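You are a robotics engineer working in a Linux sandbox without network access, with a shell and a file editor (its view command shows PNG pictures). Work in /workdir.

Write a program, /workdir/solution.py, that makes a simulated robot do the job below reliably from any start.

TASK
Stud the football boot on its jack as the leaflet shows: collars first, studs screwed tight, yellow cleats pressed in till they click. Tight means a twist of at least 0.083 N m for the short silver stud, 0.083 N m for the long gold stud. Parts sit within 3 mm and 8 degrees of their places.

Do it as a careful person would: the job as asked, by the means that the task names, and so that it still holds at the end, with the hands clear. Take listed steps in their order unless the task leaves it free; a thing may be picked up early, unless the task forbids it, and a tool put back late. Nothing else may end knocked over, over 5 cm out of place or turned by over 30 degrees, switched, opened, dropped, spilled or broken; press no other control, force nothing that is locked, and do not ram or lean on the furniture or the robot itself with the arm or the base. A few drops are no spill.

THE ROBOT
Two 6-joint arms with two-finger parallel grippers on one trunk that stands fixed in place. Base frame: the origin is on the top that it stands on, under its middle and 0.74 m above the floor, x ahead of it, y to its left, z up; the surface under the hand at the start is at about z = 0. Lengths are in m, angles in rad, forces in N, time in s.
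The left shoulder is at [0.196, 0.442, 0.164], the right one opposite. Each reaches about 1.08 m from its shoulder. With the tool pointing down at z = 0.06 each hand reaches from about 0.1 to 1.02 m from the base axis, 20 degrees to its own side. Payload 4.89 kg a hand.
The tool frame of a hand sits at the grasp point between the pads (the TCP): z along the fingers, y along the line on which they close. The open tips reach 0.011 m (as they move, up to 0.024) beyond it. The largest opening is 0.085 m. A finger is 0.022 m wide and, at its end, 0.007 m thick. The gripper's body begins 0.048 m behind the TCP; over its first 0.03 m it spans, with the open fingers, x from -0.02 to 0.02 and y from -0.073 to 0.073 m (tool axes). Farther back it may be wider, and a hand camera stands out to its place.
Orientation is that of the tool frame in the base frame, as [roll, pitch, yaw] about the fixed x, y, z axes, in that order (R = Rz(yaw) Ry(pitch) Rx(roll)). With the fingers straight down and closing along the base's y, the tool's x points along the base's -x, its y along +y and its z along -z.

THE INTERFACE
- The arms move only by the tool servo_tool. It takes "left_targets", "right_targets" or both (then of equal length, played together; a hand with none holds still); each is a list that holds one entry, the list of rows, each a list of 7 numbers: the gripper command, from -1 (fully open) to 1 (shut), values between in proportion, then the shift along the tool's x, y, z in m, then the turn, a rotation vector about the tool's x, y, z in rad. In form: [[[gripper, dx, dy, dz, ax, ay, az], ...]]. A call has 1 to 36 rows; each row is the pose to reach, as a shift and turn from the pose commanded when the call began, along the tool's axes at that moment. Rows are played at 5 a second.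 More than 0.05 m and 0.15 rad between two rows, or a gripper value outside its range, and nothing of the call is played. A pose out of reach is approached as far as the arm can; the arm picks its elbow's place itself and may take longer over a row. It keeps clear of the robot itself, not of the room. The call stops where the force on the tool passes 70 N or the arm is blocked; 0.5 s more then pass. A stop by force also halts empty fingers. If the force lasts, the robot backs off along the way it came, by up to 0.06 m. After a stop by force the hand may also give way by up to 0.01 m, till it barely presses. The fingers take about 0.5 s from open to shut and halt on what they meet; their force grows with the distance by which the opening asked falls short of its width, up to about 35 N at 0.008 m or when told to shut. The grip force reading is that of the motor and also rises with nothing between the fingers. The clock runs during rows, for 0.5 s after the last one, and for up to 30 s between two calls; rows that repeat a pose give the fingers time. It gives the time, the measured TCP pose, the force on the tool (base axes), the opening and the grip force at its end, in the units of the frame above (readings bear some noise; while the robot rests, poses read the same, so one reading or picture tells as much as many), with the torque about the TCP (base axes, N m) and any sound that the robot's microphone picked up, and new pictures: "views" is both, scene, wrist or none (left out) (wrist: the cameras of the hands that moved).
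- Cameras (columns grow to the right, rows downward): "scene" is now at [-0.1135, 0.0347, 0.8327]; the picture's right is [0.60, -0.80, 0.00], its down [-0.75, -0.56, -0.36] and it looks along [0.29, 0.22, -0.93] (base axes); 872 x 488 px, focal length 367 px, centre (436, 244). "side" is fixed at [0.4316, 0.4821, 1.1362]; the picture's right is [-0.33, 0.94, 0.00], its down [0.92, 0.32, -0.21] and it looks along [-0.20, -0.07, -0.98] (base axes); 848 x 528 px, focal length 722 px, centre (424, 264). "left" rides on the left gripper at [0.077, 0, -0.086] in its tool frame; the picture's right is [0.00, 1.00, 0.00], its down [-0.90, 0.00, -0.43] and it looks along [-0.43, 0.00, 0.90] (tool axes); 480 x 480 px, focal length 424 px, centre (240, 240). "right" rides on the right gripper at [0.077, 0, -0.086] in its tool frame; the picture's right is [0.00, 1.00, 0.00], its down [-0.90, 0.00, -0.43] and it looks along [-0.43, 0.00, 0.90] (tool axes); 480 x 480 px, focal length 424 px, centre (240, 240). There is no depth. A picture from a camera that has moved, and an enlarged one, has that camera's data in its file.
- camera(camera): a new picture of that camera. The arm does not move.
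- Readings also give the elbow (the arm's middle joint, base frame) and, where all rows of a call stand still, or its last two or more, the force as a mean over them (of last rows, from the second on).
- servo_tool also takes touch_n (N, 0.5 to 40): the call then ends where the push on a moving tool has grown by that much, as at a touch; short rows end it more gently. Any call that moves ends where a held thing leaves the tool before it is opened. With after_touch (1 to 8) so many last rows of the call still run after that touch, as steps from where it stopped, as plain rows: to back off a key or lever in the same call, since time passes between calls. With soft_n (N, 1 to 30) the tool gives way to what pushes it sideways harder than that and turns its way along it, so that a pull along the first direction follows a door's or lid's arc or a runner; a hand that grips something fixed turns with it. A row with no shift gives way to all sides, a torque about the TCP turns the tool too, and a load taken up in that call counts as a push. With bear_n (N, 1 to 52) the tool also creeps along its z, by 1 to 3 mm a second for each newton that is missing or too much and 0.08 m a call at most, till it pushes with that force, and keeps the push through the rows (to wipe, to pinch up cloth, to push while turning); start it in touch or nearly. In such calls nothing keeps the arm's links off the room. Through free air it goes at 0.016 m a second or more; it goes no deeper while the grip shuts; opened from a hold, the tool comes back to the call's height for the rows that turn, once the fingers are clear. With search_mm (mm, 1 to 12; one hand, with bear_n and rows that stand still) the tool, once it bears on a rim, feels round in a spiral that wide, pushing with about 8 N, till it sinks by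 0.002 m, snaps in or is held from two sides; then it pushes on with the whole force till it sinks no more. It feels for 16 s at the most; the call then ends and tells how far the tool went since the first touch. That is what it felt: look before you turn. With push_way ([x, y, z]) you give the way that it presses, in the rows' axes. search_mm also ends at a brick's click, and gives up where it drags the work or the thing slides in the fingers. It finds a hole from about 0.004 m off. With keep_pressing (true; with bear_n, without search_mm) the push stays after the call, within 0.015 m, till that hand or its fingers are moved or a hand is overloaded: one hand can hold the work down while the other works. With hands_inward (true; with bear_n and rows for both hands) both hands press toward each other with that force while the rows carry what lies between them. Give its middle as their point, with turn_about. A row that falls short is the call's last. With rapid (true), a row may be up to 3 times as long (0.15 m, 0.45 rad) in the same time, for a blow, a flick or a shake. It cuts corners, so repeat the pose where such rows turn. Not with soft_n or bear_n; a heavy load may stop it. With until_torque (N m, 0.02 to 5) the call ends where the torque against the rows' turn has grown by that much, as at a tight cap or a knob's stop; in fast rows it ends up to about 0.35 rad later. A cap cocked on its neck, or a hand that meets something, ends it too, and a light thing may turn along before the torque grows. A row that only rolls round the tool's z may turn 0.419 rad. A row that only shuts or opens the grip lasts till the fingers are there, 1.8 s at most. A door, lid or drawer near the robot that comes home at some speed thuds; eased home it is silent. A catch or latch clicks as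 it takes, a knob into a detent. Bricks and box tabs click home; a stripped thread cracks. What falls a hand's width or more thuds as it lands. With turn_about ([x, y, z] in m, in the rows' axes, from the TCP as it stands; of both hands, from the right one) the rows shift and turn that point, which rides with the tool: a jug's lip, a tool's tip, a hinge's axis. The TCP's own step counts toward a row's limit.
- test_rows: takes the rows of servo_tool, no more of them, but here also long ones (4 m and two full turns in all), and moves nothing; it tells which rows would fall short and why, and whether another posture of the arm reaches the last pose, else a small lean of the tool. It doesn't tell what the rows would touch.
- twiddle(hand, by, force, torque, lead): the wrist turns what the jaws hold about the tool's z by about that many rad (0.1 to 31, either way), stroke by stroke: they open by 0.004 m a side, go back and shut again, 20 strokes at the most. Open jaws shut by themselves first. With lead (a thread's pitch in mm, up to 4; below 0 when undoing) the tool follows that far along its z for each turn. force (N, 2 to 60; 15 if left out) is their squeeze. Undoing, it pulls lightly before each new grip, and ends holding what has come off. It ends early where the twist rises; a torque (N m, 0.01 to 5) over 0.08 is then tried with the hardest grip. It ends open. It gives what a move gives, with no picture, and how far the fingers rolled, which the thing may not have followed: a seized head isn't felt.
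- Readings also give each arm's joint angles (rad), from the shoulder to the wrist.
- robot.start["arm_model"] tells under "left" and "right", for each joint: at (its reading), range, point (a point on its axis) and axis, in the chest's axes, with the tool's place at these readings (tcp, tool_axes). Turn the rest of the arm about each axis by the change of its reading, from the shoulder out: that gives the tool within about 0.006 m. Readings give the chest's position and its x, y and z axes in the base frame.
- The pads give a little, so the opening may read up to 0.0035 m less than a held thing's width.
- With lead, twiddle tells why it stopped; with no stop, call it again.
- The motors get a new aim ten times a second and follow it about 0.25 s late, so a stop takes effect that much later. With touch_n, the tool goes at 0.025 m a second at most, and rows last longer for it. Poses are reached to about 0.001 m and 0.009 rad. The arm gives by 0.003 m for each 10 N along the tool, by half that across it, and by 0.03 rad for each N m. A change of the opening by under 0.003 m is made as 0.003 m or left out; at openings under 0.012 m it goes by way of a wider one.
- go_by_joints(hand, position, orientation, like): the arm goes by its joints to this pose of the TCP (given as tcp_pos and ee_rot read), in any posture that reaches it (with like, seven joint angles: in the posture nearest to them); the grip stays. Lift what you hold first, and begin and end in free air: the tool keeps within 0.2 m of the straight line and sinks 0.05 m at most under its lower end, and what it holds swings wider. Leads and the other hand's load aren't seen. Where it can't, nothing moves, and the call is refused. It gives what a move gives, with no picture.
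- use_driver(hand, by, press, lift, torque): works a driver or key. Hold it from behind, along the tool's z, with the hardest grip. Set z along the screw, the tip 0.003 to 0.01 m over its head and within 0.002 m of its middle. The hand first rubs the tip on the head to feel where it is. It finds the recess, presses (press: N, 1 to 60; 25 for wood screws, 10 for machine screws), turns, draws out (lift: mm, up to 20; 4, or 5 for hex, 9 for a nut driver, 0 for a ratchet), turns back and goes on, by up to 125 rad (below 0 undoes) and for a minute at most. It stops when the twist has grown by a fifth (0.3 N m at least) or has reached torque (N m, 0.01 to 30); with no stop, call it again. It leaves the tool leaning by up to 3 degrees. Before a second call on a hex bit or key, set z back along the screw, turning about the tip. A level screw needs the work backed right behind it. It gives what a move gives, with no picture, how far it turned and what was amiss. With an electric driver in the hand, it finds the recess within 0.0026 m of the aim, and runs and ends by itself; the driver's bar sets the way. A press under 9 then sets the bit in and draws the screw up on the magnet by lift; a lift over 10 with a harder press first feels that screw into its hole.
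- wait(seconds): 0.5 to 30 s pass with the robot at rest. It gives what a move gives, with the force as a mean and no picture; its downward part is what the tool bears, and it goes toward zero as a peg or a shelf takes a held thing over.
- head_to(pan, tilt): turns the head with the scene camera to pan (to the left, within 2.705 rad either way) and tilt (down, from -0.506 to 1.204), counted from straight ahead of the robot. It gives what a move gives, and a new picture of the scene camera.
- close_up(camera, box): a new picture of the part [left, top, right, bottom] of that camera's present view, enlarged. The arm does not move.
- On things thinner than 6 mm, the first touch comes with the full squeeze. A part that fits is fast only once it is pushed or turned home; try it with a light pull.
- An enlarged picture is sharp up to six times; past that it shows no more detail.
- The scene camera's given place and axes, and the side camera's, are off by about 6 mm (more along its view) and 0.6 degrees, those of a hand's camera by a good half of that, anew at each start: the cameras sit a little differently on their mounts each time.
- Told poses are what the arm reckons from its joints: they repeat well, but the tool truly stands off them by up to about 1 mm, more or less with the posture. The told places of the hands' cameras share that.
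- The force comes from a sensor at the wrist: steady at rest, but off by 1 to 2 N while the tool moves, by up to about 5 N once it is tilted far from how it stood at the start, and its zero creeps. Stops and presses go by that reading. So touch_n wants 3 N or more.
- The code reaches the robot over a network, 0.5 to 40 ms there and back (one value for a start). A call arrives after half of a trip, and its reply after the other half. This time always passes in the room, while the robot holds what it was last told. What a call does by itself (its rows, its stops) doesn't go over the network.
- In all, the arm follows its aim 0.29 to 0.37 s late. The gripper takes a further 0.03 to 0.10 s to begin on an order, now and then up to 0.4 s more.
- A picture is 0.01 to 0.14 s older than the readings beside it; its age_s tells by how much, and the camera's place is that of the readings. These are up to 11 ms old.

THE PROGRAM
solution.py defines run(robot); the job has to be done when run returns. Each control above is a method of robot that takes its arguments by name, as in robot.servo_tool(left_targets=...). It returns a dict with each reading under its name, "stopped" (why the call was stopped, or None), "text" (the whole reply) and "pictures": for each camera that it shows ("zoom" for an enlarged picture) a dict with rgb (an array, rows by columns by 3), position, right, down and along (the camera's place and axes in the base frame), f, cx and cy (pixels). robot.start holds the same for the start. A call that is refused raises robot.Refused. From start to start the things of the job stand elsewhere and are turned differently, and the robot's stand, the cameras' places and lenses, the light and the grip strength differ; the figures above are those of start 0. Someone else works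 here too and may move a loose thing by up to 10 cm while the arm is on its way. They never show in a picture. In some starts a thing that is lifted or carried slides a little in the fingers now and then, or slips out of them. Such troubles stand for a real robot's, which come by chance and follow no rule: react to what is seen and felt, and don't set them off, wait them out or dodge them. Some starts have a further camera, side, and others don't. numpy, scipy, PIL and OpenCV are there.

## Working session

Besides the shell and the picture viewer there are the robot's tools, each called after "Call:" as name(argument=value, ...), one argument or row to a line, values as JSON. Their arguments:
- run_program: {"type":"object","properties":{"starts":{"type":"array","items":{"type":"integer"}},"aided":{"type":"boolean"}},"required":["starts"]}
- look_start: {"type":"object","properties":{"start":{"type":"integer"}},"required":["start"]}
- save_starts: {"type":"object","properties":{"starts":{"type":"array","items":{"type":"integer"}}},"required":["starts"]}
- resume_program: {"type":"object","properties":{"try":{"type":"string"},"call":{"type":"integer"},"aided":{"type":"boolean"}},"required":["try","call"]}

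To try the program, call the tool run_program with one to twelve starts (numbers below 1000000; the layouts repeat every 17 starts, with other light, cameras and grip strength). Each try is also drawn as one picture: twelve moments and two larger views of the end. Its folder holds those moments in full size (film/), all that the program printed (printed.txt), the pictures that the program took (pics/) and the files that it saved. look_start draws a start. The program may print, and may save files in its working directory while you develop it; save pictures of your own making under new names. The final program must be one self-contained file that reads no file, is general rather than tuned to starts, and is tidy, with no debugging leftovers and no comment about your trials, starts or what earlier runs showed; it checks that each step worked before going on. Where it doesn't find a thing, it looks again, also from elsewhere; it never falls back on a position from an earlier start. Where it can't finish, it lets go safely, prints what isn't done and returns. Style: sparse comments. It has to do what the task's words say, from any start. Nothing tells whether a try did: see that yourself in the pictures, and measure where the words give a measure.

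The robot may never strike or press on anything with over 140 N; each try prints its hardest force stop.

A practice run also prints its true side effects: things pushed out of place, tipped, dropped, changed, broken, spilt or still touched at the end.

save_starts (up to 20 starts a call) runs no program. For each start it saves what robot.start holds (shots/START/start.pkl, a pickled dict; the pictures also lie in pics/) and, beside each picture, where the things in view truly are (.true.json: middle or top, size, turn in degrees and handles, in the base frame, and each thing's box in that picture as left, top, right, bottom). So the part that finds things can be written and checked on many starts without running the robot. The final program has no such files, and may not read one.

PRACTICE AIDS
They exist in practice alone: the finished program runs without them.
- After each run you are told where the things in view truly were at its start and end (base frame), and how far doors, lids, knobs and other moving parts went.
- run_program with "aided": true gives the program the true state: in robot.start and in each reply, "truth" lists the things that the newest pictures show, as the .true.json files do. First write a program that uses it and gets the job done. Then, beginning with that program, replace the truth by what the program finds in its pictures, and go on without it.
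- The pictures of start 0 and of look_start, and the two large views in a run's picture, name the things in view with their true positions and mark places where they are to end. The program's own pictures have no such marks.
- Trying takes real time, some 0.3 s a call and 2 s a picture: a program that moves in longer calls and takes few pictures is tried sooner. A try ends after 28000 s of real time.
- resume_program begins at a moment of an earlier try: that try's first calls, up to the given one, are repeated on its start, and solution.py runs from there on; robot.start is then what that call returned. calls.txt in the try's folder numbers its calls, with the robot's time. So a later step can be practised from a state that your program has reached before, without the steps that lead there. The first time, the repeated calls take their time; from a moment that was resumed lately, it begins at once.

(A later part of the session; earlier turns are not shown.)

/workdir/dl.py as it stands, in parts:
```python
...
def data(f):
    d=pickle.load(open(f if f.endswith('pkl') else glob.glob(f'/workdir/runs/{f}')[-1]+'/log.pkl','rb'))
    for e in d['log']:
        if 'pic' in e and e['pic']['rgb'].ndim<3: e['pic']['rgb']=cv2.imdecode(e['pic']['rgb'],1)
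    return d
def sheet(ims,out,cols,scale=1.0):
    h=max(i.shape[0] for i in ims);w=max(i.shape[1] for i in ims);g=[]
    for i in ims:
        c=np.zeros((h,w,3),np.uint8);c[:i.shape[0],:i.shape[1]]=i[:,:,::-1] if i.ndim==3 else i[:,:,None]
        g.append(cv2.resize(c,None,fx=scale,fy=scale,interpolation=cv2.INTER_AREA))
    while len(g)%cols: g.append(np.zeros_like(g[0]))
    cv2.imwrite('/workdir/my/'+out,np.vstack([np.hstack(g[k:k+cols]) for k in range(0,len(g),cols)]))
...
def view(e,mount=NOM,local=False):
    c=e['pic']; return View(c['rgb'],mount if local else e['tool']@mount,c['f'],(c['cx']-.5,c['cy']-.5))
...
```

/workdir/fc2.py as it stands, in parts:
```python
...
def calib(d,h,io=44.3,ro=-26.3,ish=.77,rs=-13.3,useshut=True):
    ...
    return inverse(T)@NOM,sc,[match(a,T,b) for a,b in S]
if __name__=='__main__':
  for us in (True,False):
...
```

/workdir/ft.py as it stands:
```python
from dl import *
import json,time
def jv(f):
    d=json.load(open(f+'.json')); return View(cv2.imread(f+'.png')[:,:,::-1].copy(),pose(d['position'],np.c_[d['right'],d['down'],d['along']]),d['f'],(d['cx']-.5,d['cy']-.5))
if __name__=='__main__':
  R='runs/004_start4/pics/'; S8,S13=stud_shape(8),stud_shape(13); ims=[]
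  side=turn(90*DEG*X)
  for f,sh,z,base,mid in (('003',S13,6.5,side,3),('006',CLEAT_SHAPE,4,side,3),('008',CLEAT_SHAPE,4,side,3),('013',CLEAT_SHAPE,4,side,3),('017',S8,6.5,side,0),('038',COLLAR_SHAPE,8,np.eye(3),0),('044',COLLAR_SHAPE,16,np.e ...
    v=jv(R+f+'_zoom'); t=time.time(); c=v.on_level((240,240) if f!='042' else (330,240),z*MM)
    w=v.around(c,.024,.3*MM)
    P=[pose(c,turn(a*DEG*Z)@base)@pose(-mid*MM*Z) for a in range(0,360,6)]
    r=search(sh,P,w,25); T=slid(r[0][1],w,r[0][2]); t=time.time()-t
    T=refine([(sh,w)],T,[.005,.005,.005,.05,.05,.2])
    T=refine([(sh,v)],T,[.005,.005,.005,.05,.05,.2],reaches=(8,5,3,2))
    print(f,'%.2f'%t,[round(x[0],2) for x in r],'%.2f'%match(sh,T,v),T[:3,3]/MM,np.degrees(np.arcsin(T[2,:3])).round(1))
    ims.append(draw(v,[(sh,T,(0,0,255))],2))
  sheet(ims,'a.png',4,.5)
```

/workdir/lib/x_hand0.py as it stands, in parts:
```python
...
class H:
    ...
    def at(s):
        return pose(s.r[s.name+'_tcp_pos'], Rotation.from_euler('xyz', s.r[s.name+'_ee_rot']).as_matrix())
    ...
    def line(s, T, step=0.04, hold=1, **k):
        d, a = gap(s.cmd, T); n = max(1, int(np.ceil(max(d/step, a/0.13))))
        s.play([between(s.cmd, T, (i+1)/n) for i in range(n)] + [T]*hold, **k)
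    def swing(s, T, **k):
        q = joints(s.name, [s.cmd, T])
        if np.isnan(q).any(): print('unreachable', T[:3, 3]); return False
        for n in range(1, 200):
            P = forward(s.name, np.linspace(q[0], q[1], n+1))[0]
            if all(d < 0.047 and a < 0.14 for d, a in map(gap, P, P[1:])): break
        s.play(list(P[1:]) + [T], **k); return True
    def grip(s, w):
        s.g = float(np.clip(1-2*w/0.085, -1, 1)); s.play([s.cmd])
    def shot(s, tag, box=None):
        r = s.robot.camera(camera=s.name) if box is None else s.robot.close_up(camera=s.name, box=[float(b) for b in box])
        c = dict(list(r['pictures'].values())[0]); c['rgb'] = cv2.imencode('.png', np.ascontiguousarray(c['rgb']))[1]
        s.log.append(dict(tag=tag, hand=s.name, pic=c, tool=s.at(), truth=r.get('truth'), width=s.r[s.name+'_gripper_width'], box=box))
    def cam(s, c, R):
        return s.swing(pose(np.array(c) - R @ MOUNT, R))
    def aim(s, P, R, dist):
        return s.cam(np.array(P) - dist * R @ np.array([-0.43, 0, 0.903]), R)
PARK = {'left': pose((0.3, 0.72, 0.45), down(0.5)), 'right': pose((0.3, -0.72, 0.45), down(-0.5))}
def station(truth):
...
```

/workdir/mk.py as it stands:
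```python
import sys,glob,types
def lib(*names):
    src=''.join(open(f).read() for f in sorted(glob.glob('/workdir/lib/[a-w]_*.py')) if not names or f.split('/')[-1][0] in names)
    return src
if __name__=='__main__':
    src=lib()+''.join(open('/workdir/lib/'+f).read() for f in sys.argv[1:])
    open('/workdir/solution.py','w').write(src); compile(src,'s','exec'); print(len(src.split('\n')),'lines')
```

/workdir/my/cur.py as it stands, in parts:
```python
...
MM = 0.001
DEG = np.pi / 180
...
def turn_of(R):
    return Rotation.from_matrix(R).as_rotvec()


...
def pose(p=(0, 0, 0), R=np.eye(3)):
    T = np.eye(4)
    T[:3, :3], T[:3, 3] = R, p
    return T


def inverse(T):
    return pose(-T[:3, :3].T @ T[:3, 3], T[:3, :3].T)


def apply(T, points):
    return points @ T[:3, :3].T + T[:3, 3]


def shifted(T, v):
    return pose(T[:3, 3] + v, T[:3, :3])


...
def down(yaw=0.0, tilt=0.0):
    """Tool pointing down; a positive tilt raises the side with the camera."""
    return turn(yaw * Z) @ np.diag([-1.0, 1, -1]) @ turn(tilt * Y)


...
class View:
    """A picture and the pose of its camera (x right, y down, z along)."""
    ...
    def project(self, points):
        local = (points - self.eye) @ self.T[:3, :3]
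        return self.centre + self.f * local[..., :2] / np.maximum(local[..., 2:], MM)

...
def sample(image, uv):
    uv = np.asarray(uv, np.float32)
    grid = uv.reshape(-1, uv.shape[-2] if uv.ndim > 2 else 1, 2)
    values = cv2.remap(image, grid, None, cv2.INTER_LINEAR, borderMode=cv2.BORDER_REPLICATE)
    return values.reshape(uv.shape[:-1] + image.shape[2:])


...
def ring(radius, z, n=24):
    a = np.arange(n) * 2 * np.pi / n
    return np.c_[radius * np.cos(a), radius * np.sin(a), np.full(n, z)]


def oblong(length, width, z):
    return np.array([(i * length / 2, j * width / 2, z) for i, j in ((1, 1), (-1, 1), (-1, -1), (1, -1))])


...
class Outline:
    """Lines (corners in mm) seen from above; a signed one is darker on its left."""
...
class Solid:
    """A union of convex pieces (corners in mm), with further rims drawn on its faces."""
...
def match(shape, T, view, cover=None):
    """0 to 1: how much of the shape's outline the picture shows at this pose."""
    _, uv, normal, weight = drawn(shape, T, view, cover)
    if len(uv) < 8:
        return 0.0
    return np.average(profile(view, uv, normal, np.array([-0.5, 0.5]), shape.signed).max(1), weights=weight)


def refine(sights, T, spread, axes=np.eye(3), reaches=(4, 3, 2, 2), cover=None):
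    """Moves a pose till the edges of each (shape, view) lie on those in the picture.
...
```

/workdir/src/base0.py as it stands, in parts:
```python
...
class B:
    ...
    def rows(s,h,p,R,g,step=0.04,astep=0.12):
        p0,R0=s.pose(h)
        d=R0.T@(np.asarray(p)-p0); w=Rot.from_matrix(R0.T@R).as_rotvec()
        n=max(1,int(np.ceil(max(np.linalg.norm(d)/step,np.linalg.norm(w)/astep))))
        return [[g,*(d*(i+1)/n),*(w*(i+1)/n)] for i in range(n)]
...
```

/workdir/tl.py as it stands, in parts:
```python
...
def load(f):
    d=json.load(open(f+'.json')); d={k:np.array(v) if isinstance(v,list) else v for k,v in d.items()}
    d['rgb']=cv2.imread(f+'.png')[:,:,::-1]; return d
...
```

View /workdir/my/a.png

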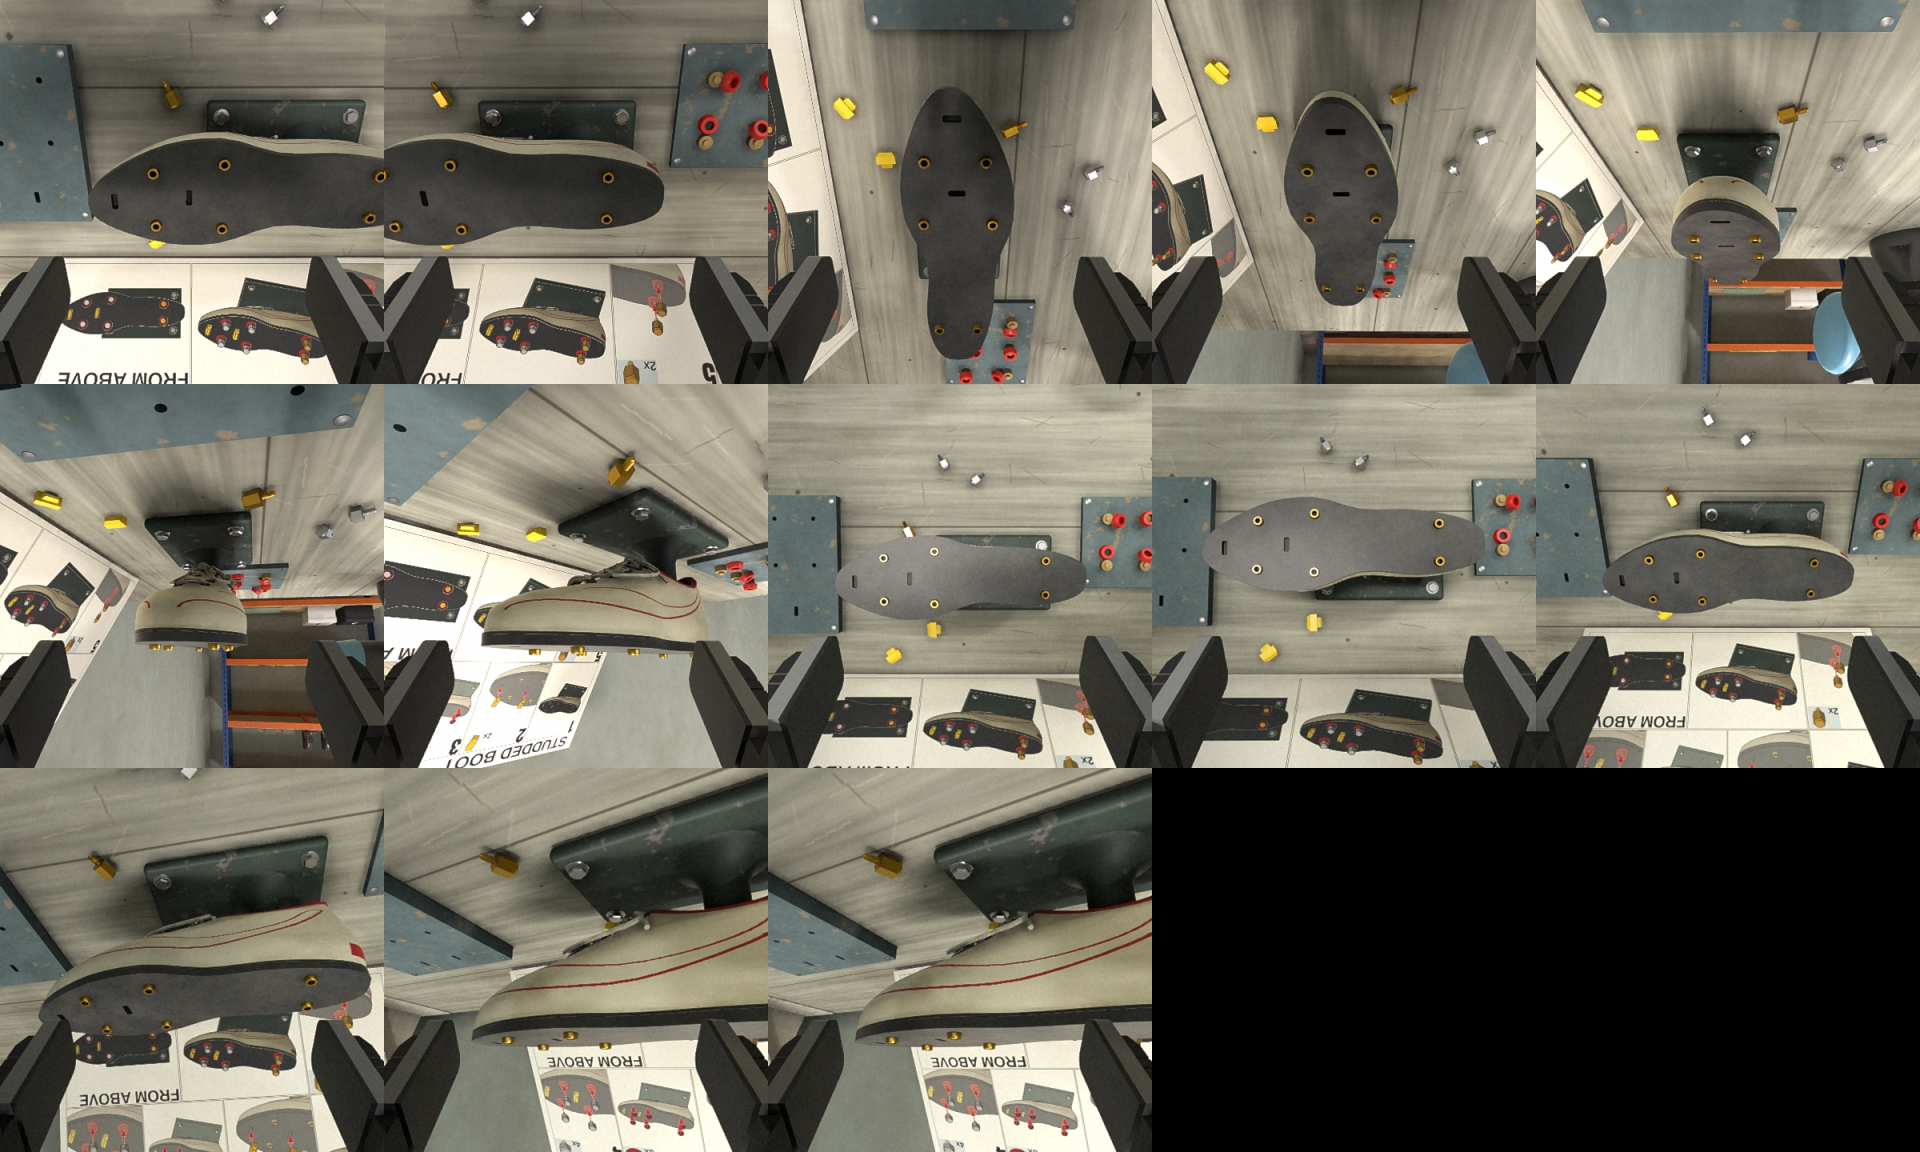

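```bash
cd /workdir; cat > ms.py <<'E'
from dl import *
import fc2
def rect(v,o,xr,yr,res,grid,ex=X,ey=Y):
    xs=np.arange(xr[0],xr[1],res);ys=np.arange(yr[0],yr[1],res)
    P=o+(xs[:,None,None]*ex+ys[None,:,None]*ey)*MM
    im=sample(v.rgb,v.project(P)).copy(); o2=im.copy()
    for x in np.arange(np.ceil(xr[0]/grid)*grid,xr[1],grid):
        i=int(round((x-xr[0])/res));cv2.line(o2,(0,i),(len(ys),i),(0,255,255),1)
        for m in (im,o2): cv2.putText(m,'%g'%x,(1,i-1),0,0.38,(255,0,0),1)
    for y in np.arange(np.ceil(yr[0]/grid)*grid,yr[1],grid):
        i=int(round((y-yr[0])/res));cv2.line(o2,(i,0),(i,len(xs)),(0,255,255),1)
        for m in (im,o2): cv2.putText(m,'%g'%y,(i+1,10),0,0.38,(255,0,0),1)
    return cv2.addWeighted(im,.75,o2,.25,0)
if __name__=='__main__':
    d=data('012_start13'); m={h:fc2.calib(d,h)[0] for h in ('right','left')}
    V=[view(e,m[e['hand']]) for e in d['log'] if e['tag']=='boot']
    cx,cy=d['station']; o=np.array([cx+.04,cy-.23,0])
    INS=Solid([[ring(4.6,-3.6),ring(3.8,0)]],rims=[(ring(2.65,0),Z)],step=.4)
    for W in ([V[i] for i in (0,1,2,3)],[V[i] for i in (7,8,9,10)]):
      for p in ((-21,-86),(22,-86),(-26,-36),(26,-36),(-18,74),(17,74)):
        T=refine([(INS,v) for v in W],pose(o+[p[0]*MM,p[1]*MM,.1218]),[.003,.003,.003,0,0,0],reaches=(3,2,2,1.5))
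        print(((T[:3,3]-o)/MM).round(2),np.round([match(INS,T,v) for v in W],2))
      SL=Outline([oblong(13,5,0)],step=.4)
      for p in ((0,-116),(0,-61)):
        T=refine([(SL,v) for v in W],pose(o+[p[0]*MM,p[1]*MM,.118]),[.003,.003,.003,0,0,.05],reaches=(3,2,2,1.5))
        print(((T[:3,3]-o)/MM).round(2),turn_of(T[:3,:3])[2]/DEG,np.round([match(SL,T,v) for v in W],2))
    a=rect(V[7],o+.118*Z,(-65,65),(-150,150),.25,10)
    b=rect(V[9],o+.010*Z,(-65,65),(-150,150),.25,10)
    c=rect(V[11],o,(0,130),(-150,150),.25,10,ex=Z)
    sheet([a,b,c],'a.png',1)
E
python3 ms.py
```

```text
[-19.66 -86.17 122.  ] [0.93 0.84 0.9  0.92]
[ 23.28 -86.04 121.98] [0.92 0.89 0.91 0.91]
[-25.84 -36.26 122.51] [0.93 0.93 0.92 0.89]
[ 26.27 -35.82 122.15] [0.92 0.92 0.91 0.89]
[-17.24  74.45 121.86] [0.92 0.92 0.88 0.85]
[ 16.79  74.08 122.34] [0.9  0.93 0.89 0.86]
[   0.58 -116.2   117.32] -0.1336335911714256 [0.48 0.   0.51 0.56]
[  1.19 -61.11 117.89] 0.6890074881698958 [0.86 0.89 0.91 0.92]
[-20.75 -86.01 122.56] [0.85 0.9  0.92 0.87]
[ 22.28 -85.84 122.38] [0.87 0.86 0.9  0.86]
[-26.52 -36.34 122.26] [0.9  0.92 0.92 0.89]
[ 26.14 -36.8  121.79] [0.92 0.91 0.91 0.87]
[-16.97  74.1  122.66] [0.92 0.91 0.9  0.89]
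[ 17.53  74.09 121.95] [0.91 0.93 0.9  0.89]
[   3.41 -116.73  117.48] 0.6958552131845401 [0.84 0.88 0.88 0.7 ]
[  0.7  -61.54 117.44] 0.5395186700804503 [0.81 0.84 0.87 0.87]
```

View /workdir/my/a.png

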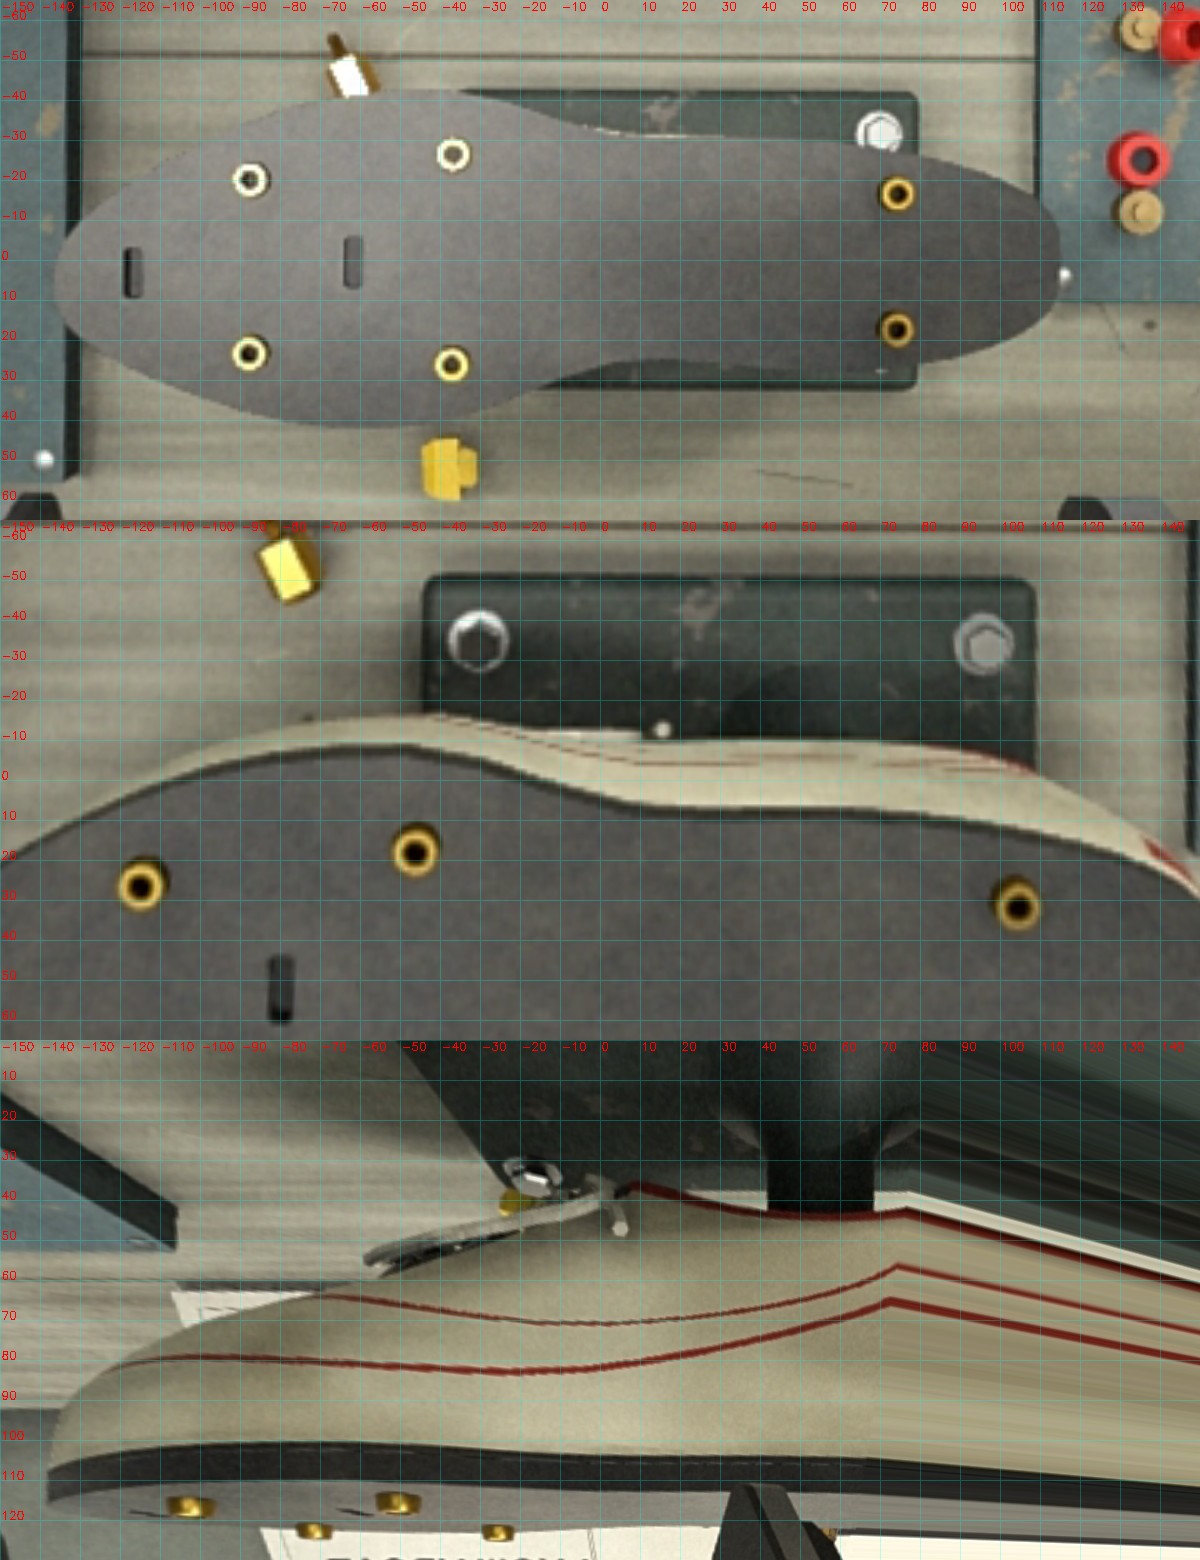

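```bash
cd /workdir; python3 - <<'E'
from dl import *
from ft import jv
from ms import rect
s,l=pickle.load(open('runs/003_start4/log.pkl','rb'))
ims=[]
R=[r for n,k,r in l if 'left' in r.get('pictures',{})]
for r in R[-2:]:
    c=r['pictures']['left']; v=View(c['rgb'],pose(c['position'],np.c_[c['right'],c['down'],c['along']]),c['f'],(c['cx']-.5,c['cy']-.5))
    v.rgb=(255*(v.rgb/255.)**.55).astype(np.uint8)
    T=pose(r['right_tcp_pos'],Rotation.from_euler('xyz',r['right_ee_rot']).as_matrix()); e=apply(inverse(T),v.eye); print(e)
    ax=1 if abs(e[0])>abs(e[1]) else 0
    ims.append(rect(v,T[:3,3],(-170,35),(-110,110),.3,10,ex=T[:3,2],ey=T[:3,ax]))
sheet(ims,'a.png',2)
E
```

```text
[-0.4031  0.0031 -0.0092]Traceback (most recent call last):
  File "<stdin>", line 10, in <module>
KeyError: 'right_tcp_pos'
```

View /workdir/my/a.png

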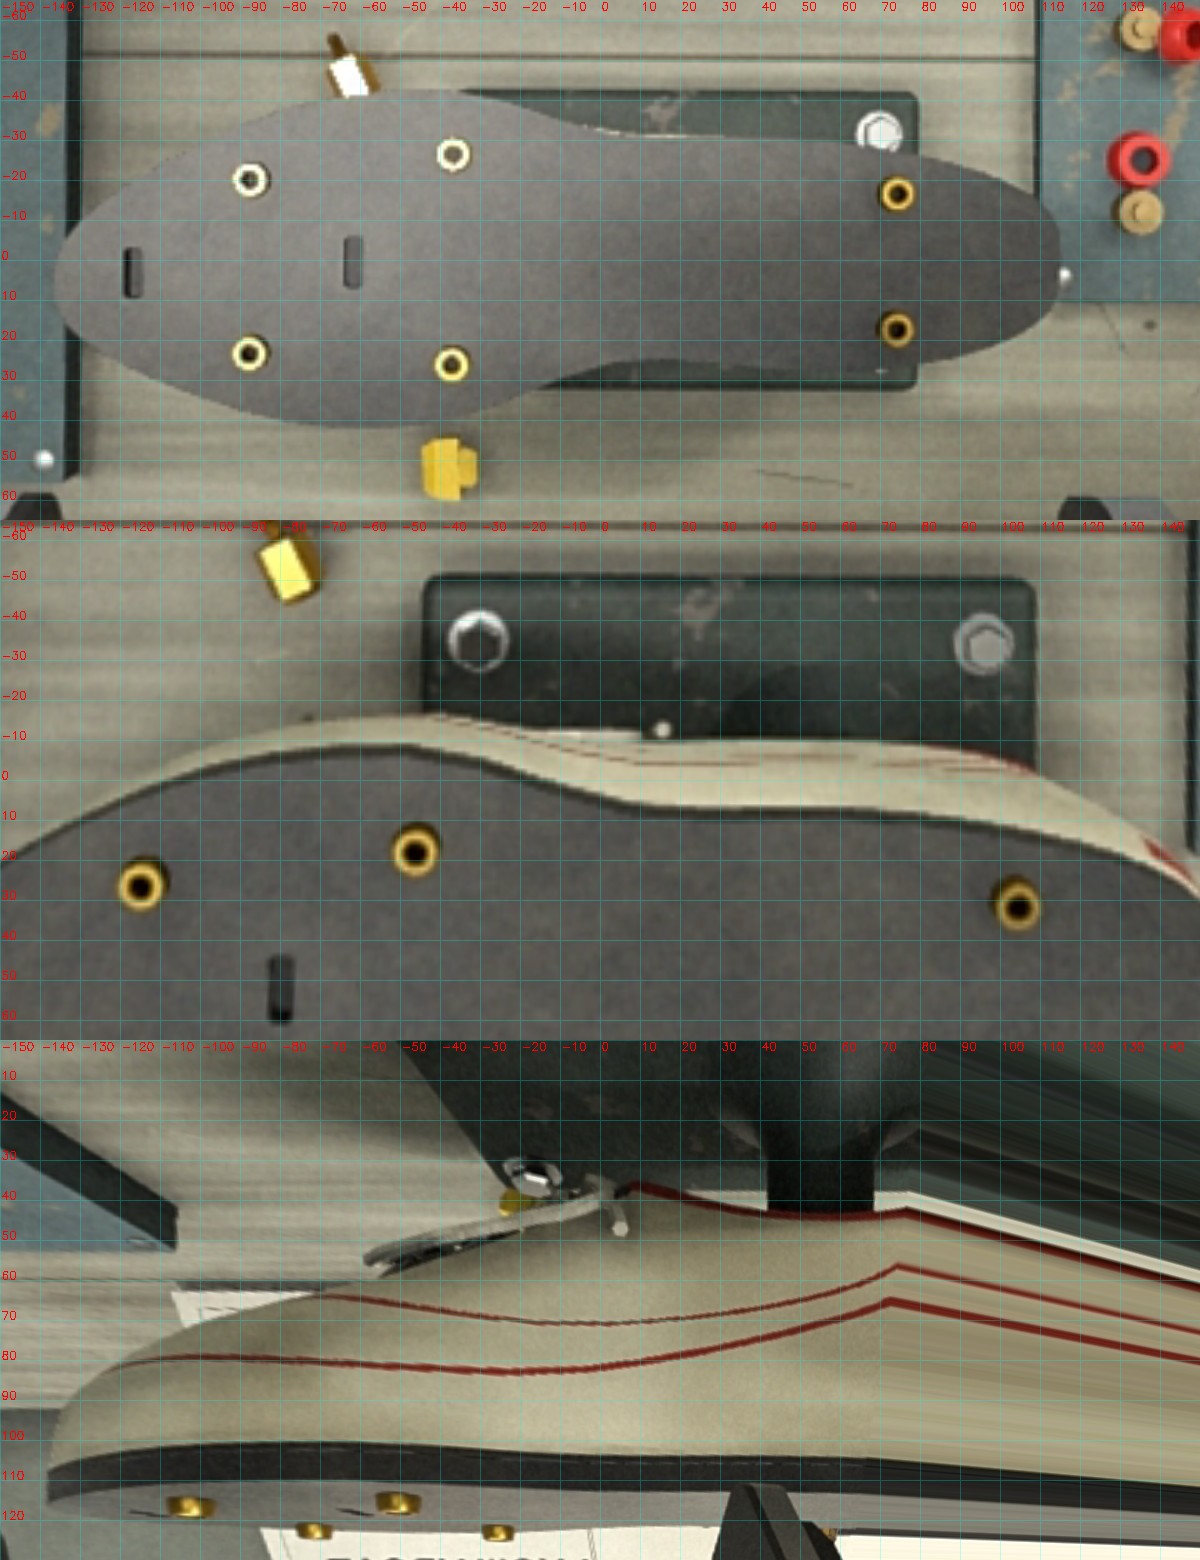

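```bash
cd /workdir; python3 - <<'E'
from dl import *
from ms import rect
s,l=pickle.load(open('runs/003_start4/log.pkl','rb'))
ims=[]; R=[]; last=s
for n,k,r in l:
    last={**last,**r}
    if 'left' in r.get('pictures',{}): R.append(last)
for r in R[-2:]:
    c=r['pictures']['left']; v=View(c['rgb'],pose(c['position'],np.c_[c['right'],c['down'],c['along']]),c['f'],(c['cx']-.5,c['cy']-.5))
    v.rgb=(255*(v.rgb/255.)**.55).astype(np.uint8)
    T=pose(r['right_tcp_pos'],Rotation.from_euler('xyz',r['right_ee_rot']).as_matrix()); e=apply(inverse(T),v.eye); print(e,r['right_gripper_width'])
    ax=1 if abs(e[0])>abs(e[1]) else 0
    ims.append(rect(v,T[:3,3],(-170,35),(-110,110),.35,10,ex=T[:3,2],ey=T[:3,ax]))
sheet(ims,'b.png',2)
E
```

```text
[-0.4031  0.0031 -0.0092] 0.0148
[-0.003   0.4033 -0.0081] 0.0148
```

View /workdir/my/b.png

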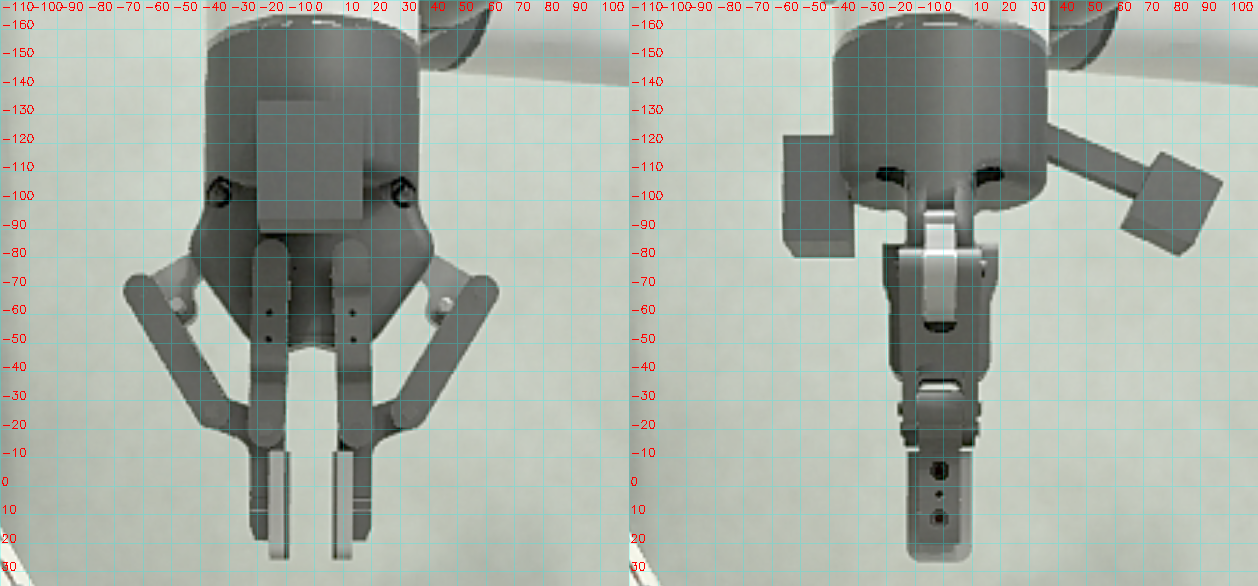

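```bash
cd /workdir; df -h /workdir | tail -1; cat > lib/x_mast.py <<'E'

def run(robot):
    log = []
    L, R = H(robot, 'left', log), H(robot, 'right', log)
    cx, cy = station(robot.start['truth']); holder = np.array([cx+0.03, cy-0.48, 0.016]); plate = np.array([cx, cy, 0.016])
    for h in (L, R):
        h.line(pose([*h.cmd[:2, 3], 0.45], h.cmd[:3, :3])); h.swing(PARK[h.name])
    def fingers(h):
        h.shot('holder'); h.shot('finger', (0, 280, 160, 440)); h.shot('finger', (320, 280, 480, 440))
        h.grip(0); h.shot('finger', (160, 270, 320, 430)); h.grip(0.085)
    def zoom(h, P, tag, z=5):
        v = View(None, h.at() @ NOM, 423.83, (240, 240)); u = v.project(np.array(P)); h.shot(tag, (*(u-240/z), *(u+240/z)))
    h = R
    h.cam((0.3, -0.2, 0.47), down(0, 10*DEG)); h.aim(holder, down(0, 0), 0.40); h.aim(holder, down(0, 0), 0.25); fingers(h)
    h.aim(holder, down(0, 15*DEG), 0.25); h.shot('holder2')
    for P in (holder, holder+[.06, .025, 0]): zoom(h, P, 'hole')
    h.aim(holder, down(0, 0), 0.3)
    seen = set()
    for x in robot.start['truth']:
        P = np.array(x['centre'])
        if x['name'] in seen or not ('silver' in x['name'] or 'gold' in x['name'] or 'cleat' in x['name']) or P[1] > holder[1]+.02 or P[0] > holder[0]+.19 or P[0] < .2: continue
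        seen.add(x['name'])
        for yaw, tilt in ((0, 10), (80, 5), (-60, 5), (40, -10)):
            if h.aim(P, down(yaw*DEG, tilt*DEG), 0.2): zoom(h, P, x['name'])
        h.line(shifted(h.cmd, .15*Z))
    h.line(pose([*h.cmd[:2, 3], 0.35], h.cmd[:3, :3]))
    for P, yaw, tilt, d in (((0, 0, .1), 90, -35, .36), ((0, 0, .05), 125, -25, .33), ((0, 0, .3), 100, -50, .36)):
        if h.aim(P, down(yaw*DEG, tilt*DEG), d): h.shot('mast')
    h.line(pose((0.3, -.25, 0.35), h.cmd[:3, :3])); h.swing(pose((0.25, -0.1, 0.3), down()))
    for yaw in (0, 90, 180):
      for y in (0, -0.05, -0.1):
        out = []
        for x in (0.16, 0.14, 0.12, 0.11, 0.10, 0.09, 0.08, 0.07, 0.06, 0.04, 0.02, 0):
            T = pose((x, y, 0.026), down(yaw*DEG*.9)); rows = []
            for W in (shifted(T, .1*X), T):
                D = inverse(h.cmd) @ W; rows.append([float(x) for x in (0.3, *D[:3, 3], *turn_of(D[:3, :3]))])
            a = robot.test_rows(right_targets=[rows])
            if 'every row' not in a['text']: out = [x, a['text'][:110]]; break
        print(yaw, y, out)
    h.swing(PARK[h.name])
    h = L
    h.cam((0.3, 0.2, 0.47), down(0, 10*DEG)); h.aim(plate, down(0, 0), 0.40); h.aim(plate, down(0, 5*DEG), 0.25); fingers(h)
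    h.aim(plate, down(0, 22*DEG), 0.25); h.shot('plate')
    h.aim(plate, down(-60*DEG, 0), 0.2); h.shot('plate')
    pickle.dump(dict(log=log, station=(cx, cy), truth=robot.start['truth']), open('log.pkl', 'wb'))
NOM=pose((0.077,0,-0.086),np.array([[0,1,0],[-np.cos(.4445),0,-np.sin(.4445)],[-np.sin(.4445),0,np.cos(.4445)]]).T)
E
python3 mk.py x_hand0.py x_mast.py
```

```text
/dev/vda        252G  1.9G   80G   3% /
459 lines
```

Call:
run_program(
  starts=[9],
  aided=true,
)

```text
start 9: the program ran to its end; ended at 100 s after 142 calls; force stops 0; side effects: none; picture: runs/013_start9/film.png
truly, at the start (base frame, m): red stud collar middle [0.355, 0.395, 0.012], turned -85.0 degrees; red stud collar middle [0.335, 0.44, 0.02], turned -90.0 degrees; red stud collar middle [0.353, 0.48, 0.012], turned -86.0 degrees; red stud collar middle [0.395, 0.39, 0.02], turned -90.0 degrees; red stud collar middle [0.399, 0.453, 0.016], turned -90.0 degrees; red stud collar middle [0.395, 0.49, 0.02], turned -90.0 degrees; short silver stud middle [0.34, 0.17, 0.006], turned 163.0 degrees; short silver stud middle [0.205, -0.118, 0.006], turned 141.0 degrees; short silver stud middle [0.57, -0.094, 0.006], turned 176.0 degrees; short silver stud middle [0.209, -0.005, 0.006], turned 76.0 degrees; long gold stud middle [0.507, -0.156, 0.006], turned 1.0 degrees; long gold stud middle [0.466, 0.098, 0.006], turned -119.0 degrees; yellow cleat middle [0.512, -0.106, 0.004], turned -35.0 degrees; yellow cleat middle [0.503, -0.055, 0.004], turned 25.0 degrees; leaflet middle [0.621, 0.192, 0.133], turned -94.0 degrees; small brush wheel middle [0.395, -0.255, 0.017], turned -90.0 degrees
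truly, at the end (base frame, m): red stud collar middle [0.355, 0.395, 0.012], turned -85.0 degrees; red stud collar middle [0.335, 0.44, 0.02], turned -90.0 degrees; red stud collar middle [0.353, 0.48, 0.012], turned -86.0 degrees; red stud collar middle [0.395, 0.39, 0.02], turned -90.0 degrees; red stud collar middle [0.399, 0.453, 0.016], turned -90.0 degrees; red stud collar middle [0.395, 0.49, 0.02], turned -90.0 degrees; short silver stud middle [0.34, 0.17, 0.006], turned 163.0 degrees; short silver stud middle [0.205, -0.118, 0.006], turned 141.0 degrees; short silver stud middle [0.57, -0.094, 0.006], turned 176.0 degrees; short silver stud middle [0.209, -0.005, 0.006], turned 76.0 degrees; long gold stud middle [0.507, -0.156, 0.006], turned 1.0 degrees; long gold stud middle [0.466, 0.098, 0.006], turned -119.0 degrees; yellow cleat middle [0.512, -0.106, 0.004], turned -35.0 degrees; yellow cleat middle [0.503, -0.055, 0.004], turned 25.0 degrees; leaflet middle [0.621, 0.192, 0.133], turned -94.0 degrees; red sanding sleeve middle [0.325, -0.67, 0.03], turned -90.0 degrees
unreachable [-0.     -0.2009  0.2512]
unreachable [ 0.0405 -0.2296  0.3941]
0 0 [0.1, "right hand would fall short: row 2 (row 2: the arm would meet the robot's body; short by 0.01 m and 0.0 rad; n"]
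0 -0.05 [0.06, "right hand would fall short: row 2 (row 2: the arm would meet the robot's body; short by 0.006 m and 0.0 rad; "]
0 -0.1 [0.02, "right hand would fall short: row 2 (row 2: the arm would meet the robot's body; short by 0.02 m and 0.0 rad; n"]
90 0 [0.1, "right hand would fall short: row 2 (row 2: the arm would meet the robot's body; short by 0.011 m and 0.0 rad; "]
90 -0.05 [0.09, "right hand would fall short: row 2 (row 2: the arm would meet the robot's body; short by 0.008 m and 0.0 rad; "]
90 -0.1 []
180 0 [0.07, "right hand would fall short: row 2 (row 2: the arm would meet the robot's body; short by 0.004 m and 0.0 rad; "]
180 -0.05 [0.04, "right hand would fall short: row 2 (row 2: the arm would meet the robot's body; short by 0.011 m and 0.0 rad; "]
180 -0.1 [0, "right hand would fall short: row 2 (row 2: the arm would meet the robot's body; short by 0.021 m and 0.0 rad; "]
```

```bash
cd /workdir; cut -c1-170 runs/013_start9/printed.txt | grep -v "^chest\|^head\|joints allow\|elbow"; python3 - <<'E'
from dl import *
from ms import rect
import fc2
d=data('013_start9'); m={h:fc2.calib(d,h)[0] for h in ('right','left')}
V=lambda t:[view(e,m[e['hand']]) for e in d['log'] if e['tag']==t]
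cx,cy=d['station']
ims=[rect(V('holder2')[0],np.array([cx+.03,cy-.48,.016]),(-100,100),(-100,100),.35,10),rect(V('plate')[0],np.array([cx,cy,.008]),(-100,100),(-100,100),.35,10)]
ims+=[rect(V('mast')[0],np.zeros(3),(-20,280),(-150,150),.525,20,ex=Z,ey=X)]
ims+=[v.rgb for v in V('mast')]
sheet(ims,'a.png',3)
E
```

```text
unreachable [-0.     -0.2009  0.2512]
unreachable [ 0.0405 -0.2296  0.3941]
0 0 [0.1, "right hand would fall short: row 2 (row 2: the arm would meet the robot's body; short by 0.01 m and 0.0 rad; n"]
0 -0.05 [0.06, "right hand would fall short: row 2 (row 2: the arm would meet the robot's body; short by 0.006 m and 0.0 rad; "]
0 -0.1 [0.02, "right hand would fall short: row 2 (row 2: the arm would meet the robot's body; short by 0.02 m and 0.0 rad; n"]
90 0 [0.1, "right hand would fall short: row 2 (row 2: the arm would meet the robot's body; short by 0.011 m and 0.0 rad; "]
90 -0.05 [0.09, "right hand would fall short: row 2 (row 2: the arm would meet the robot's body; short by 0.008 m and 0.0 rad; "]
90 -0.1 []
180 0 [0.07, "right hand would fall short: row 2 (row 2: the arm would meet the robot's body; short by 0.004 m and 0.0 rad; "]
180 -0.05 [0.04, "right hand would fall short: row 2 (row 2: the arm would meet the robot's body; short by 0.011 m and 0.0 rad; "]
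180 -0.1 [0, "right hand would fall short: row 2 (row 2: the arm would meet the robot's body; short by 0.021 m and 0.0 rad; "]
```

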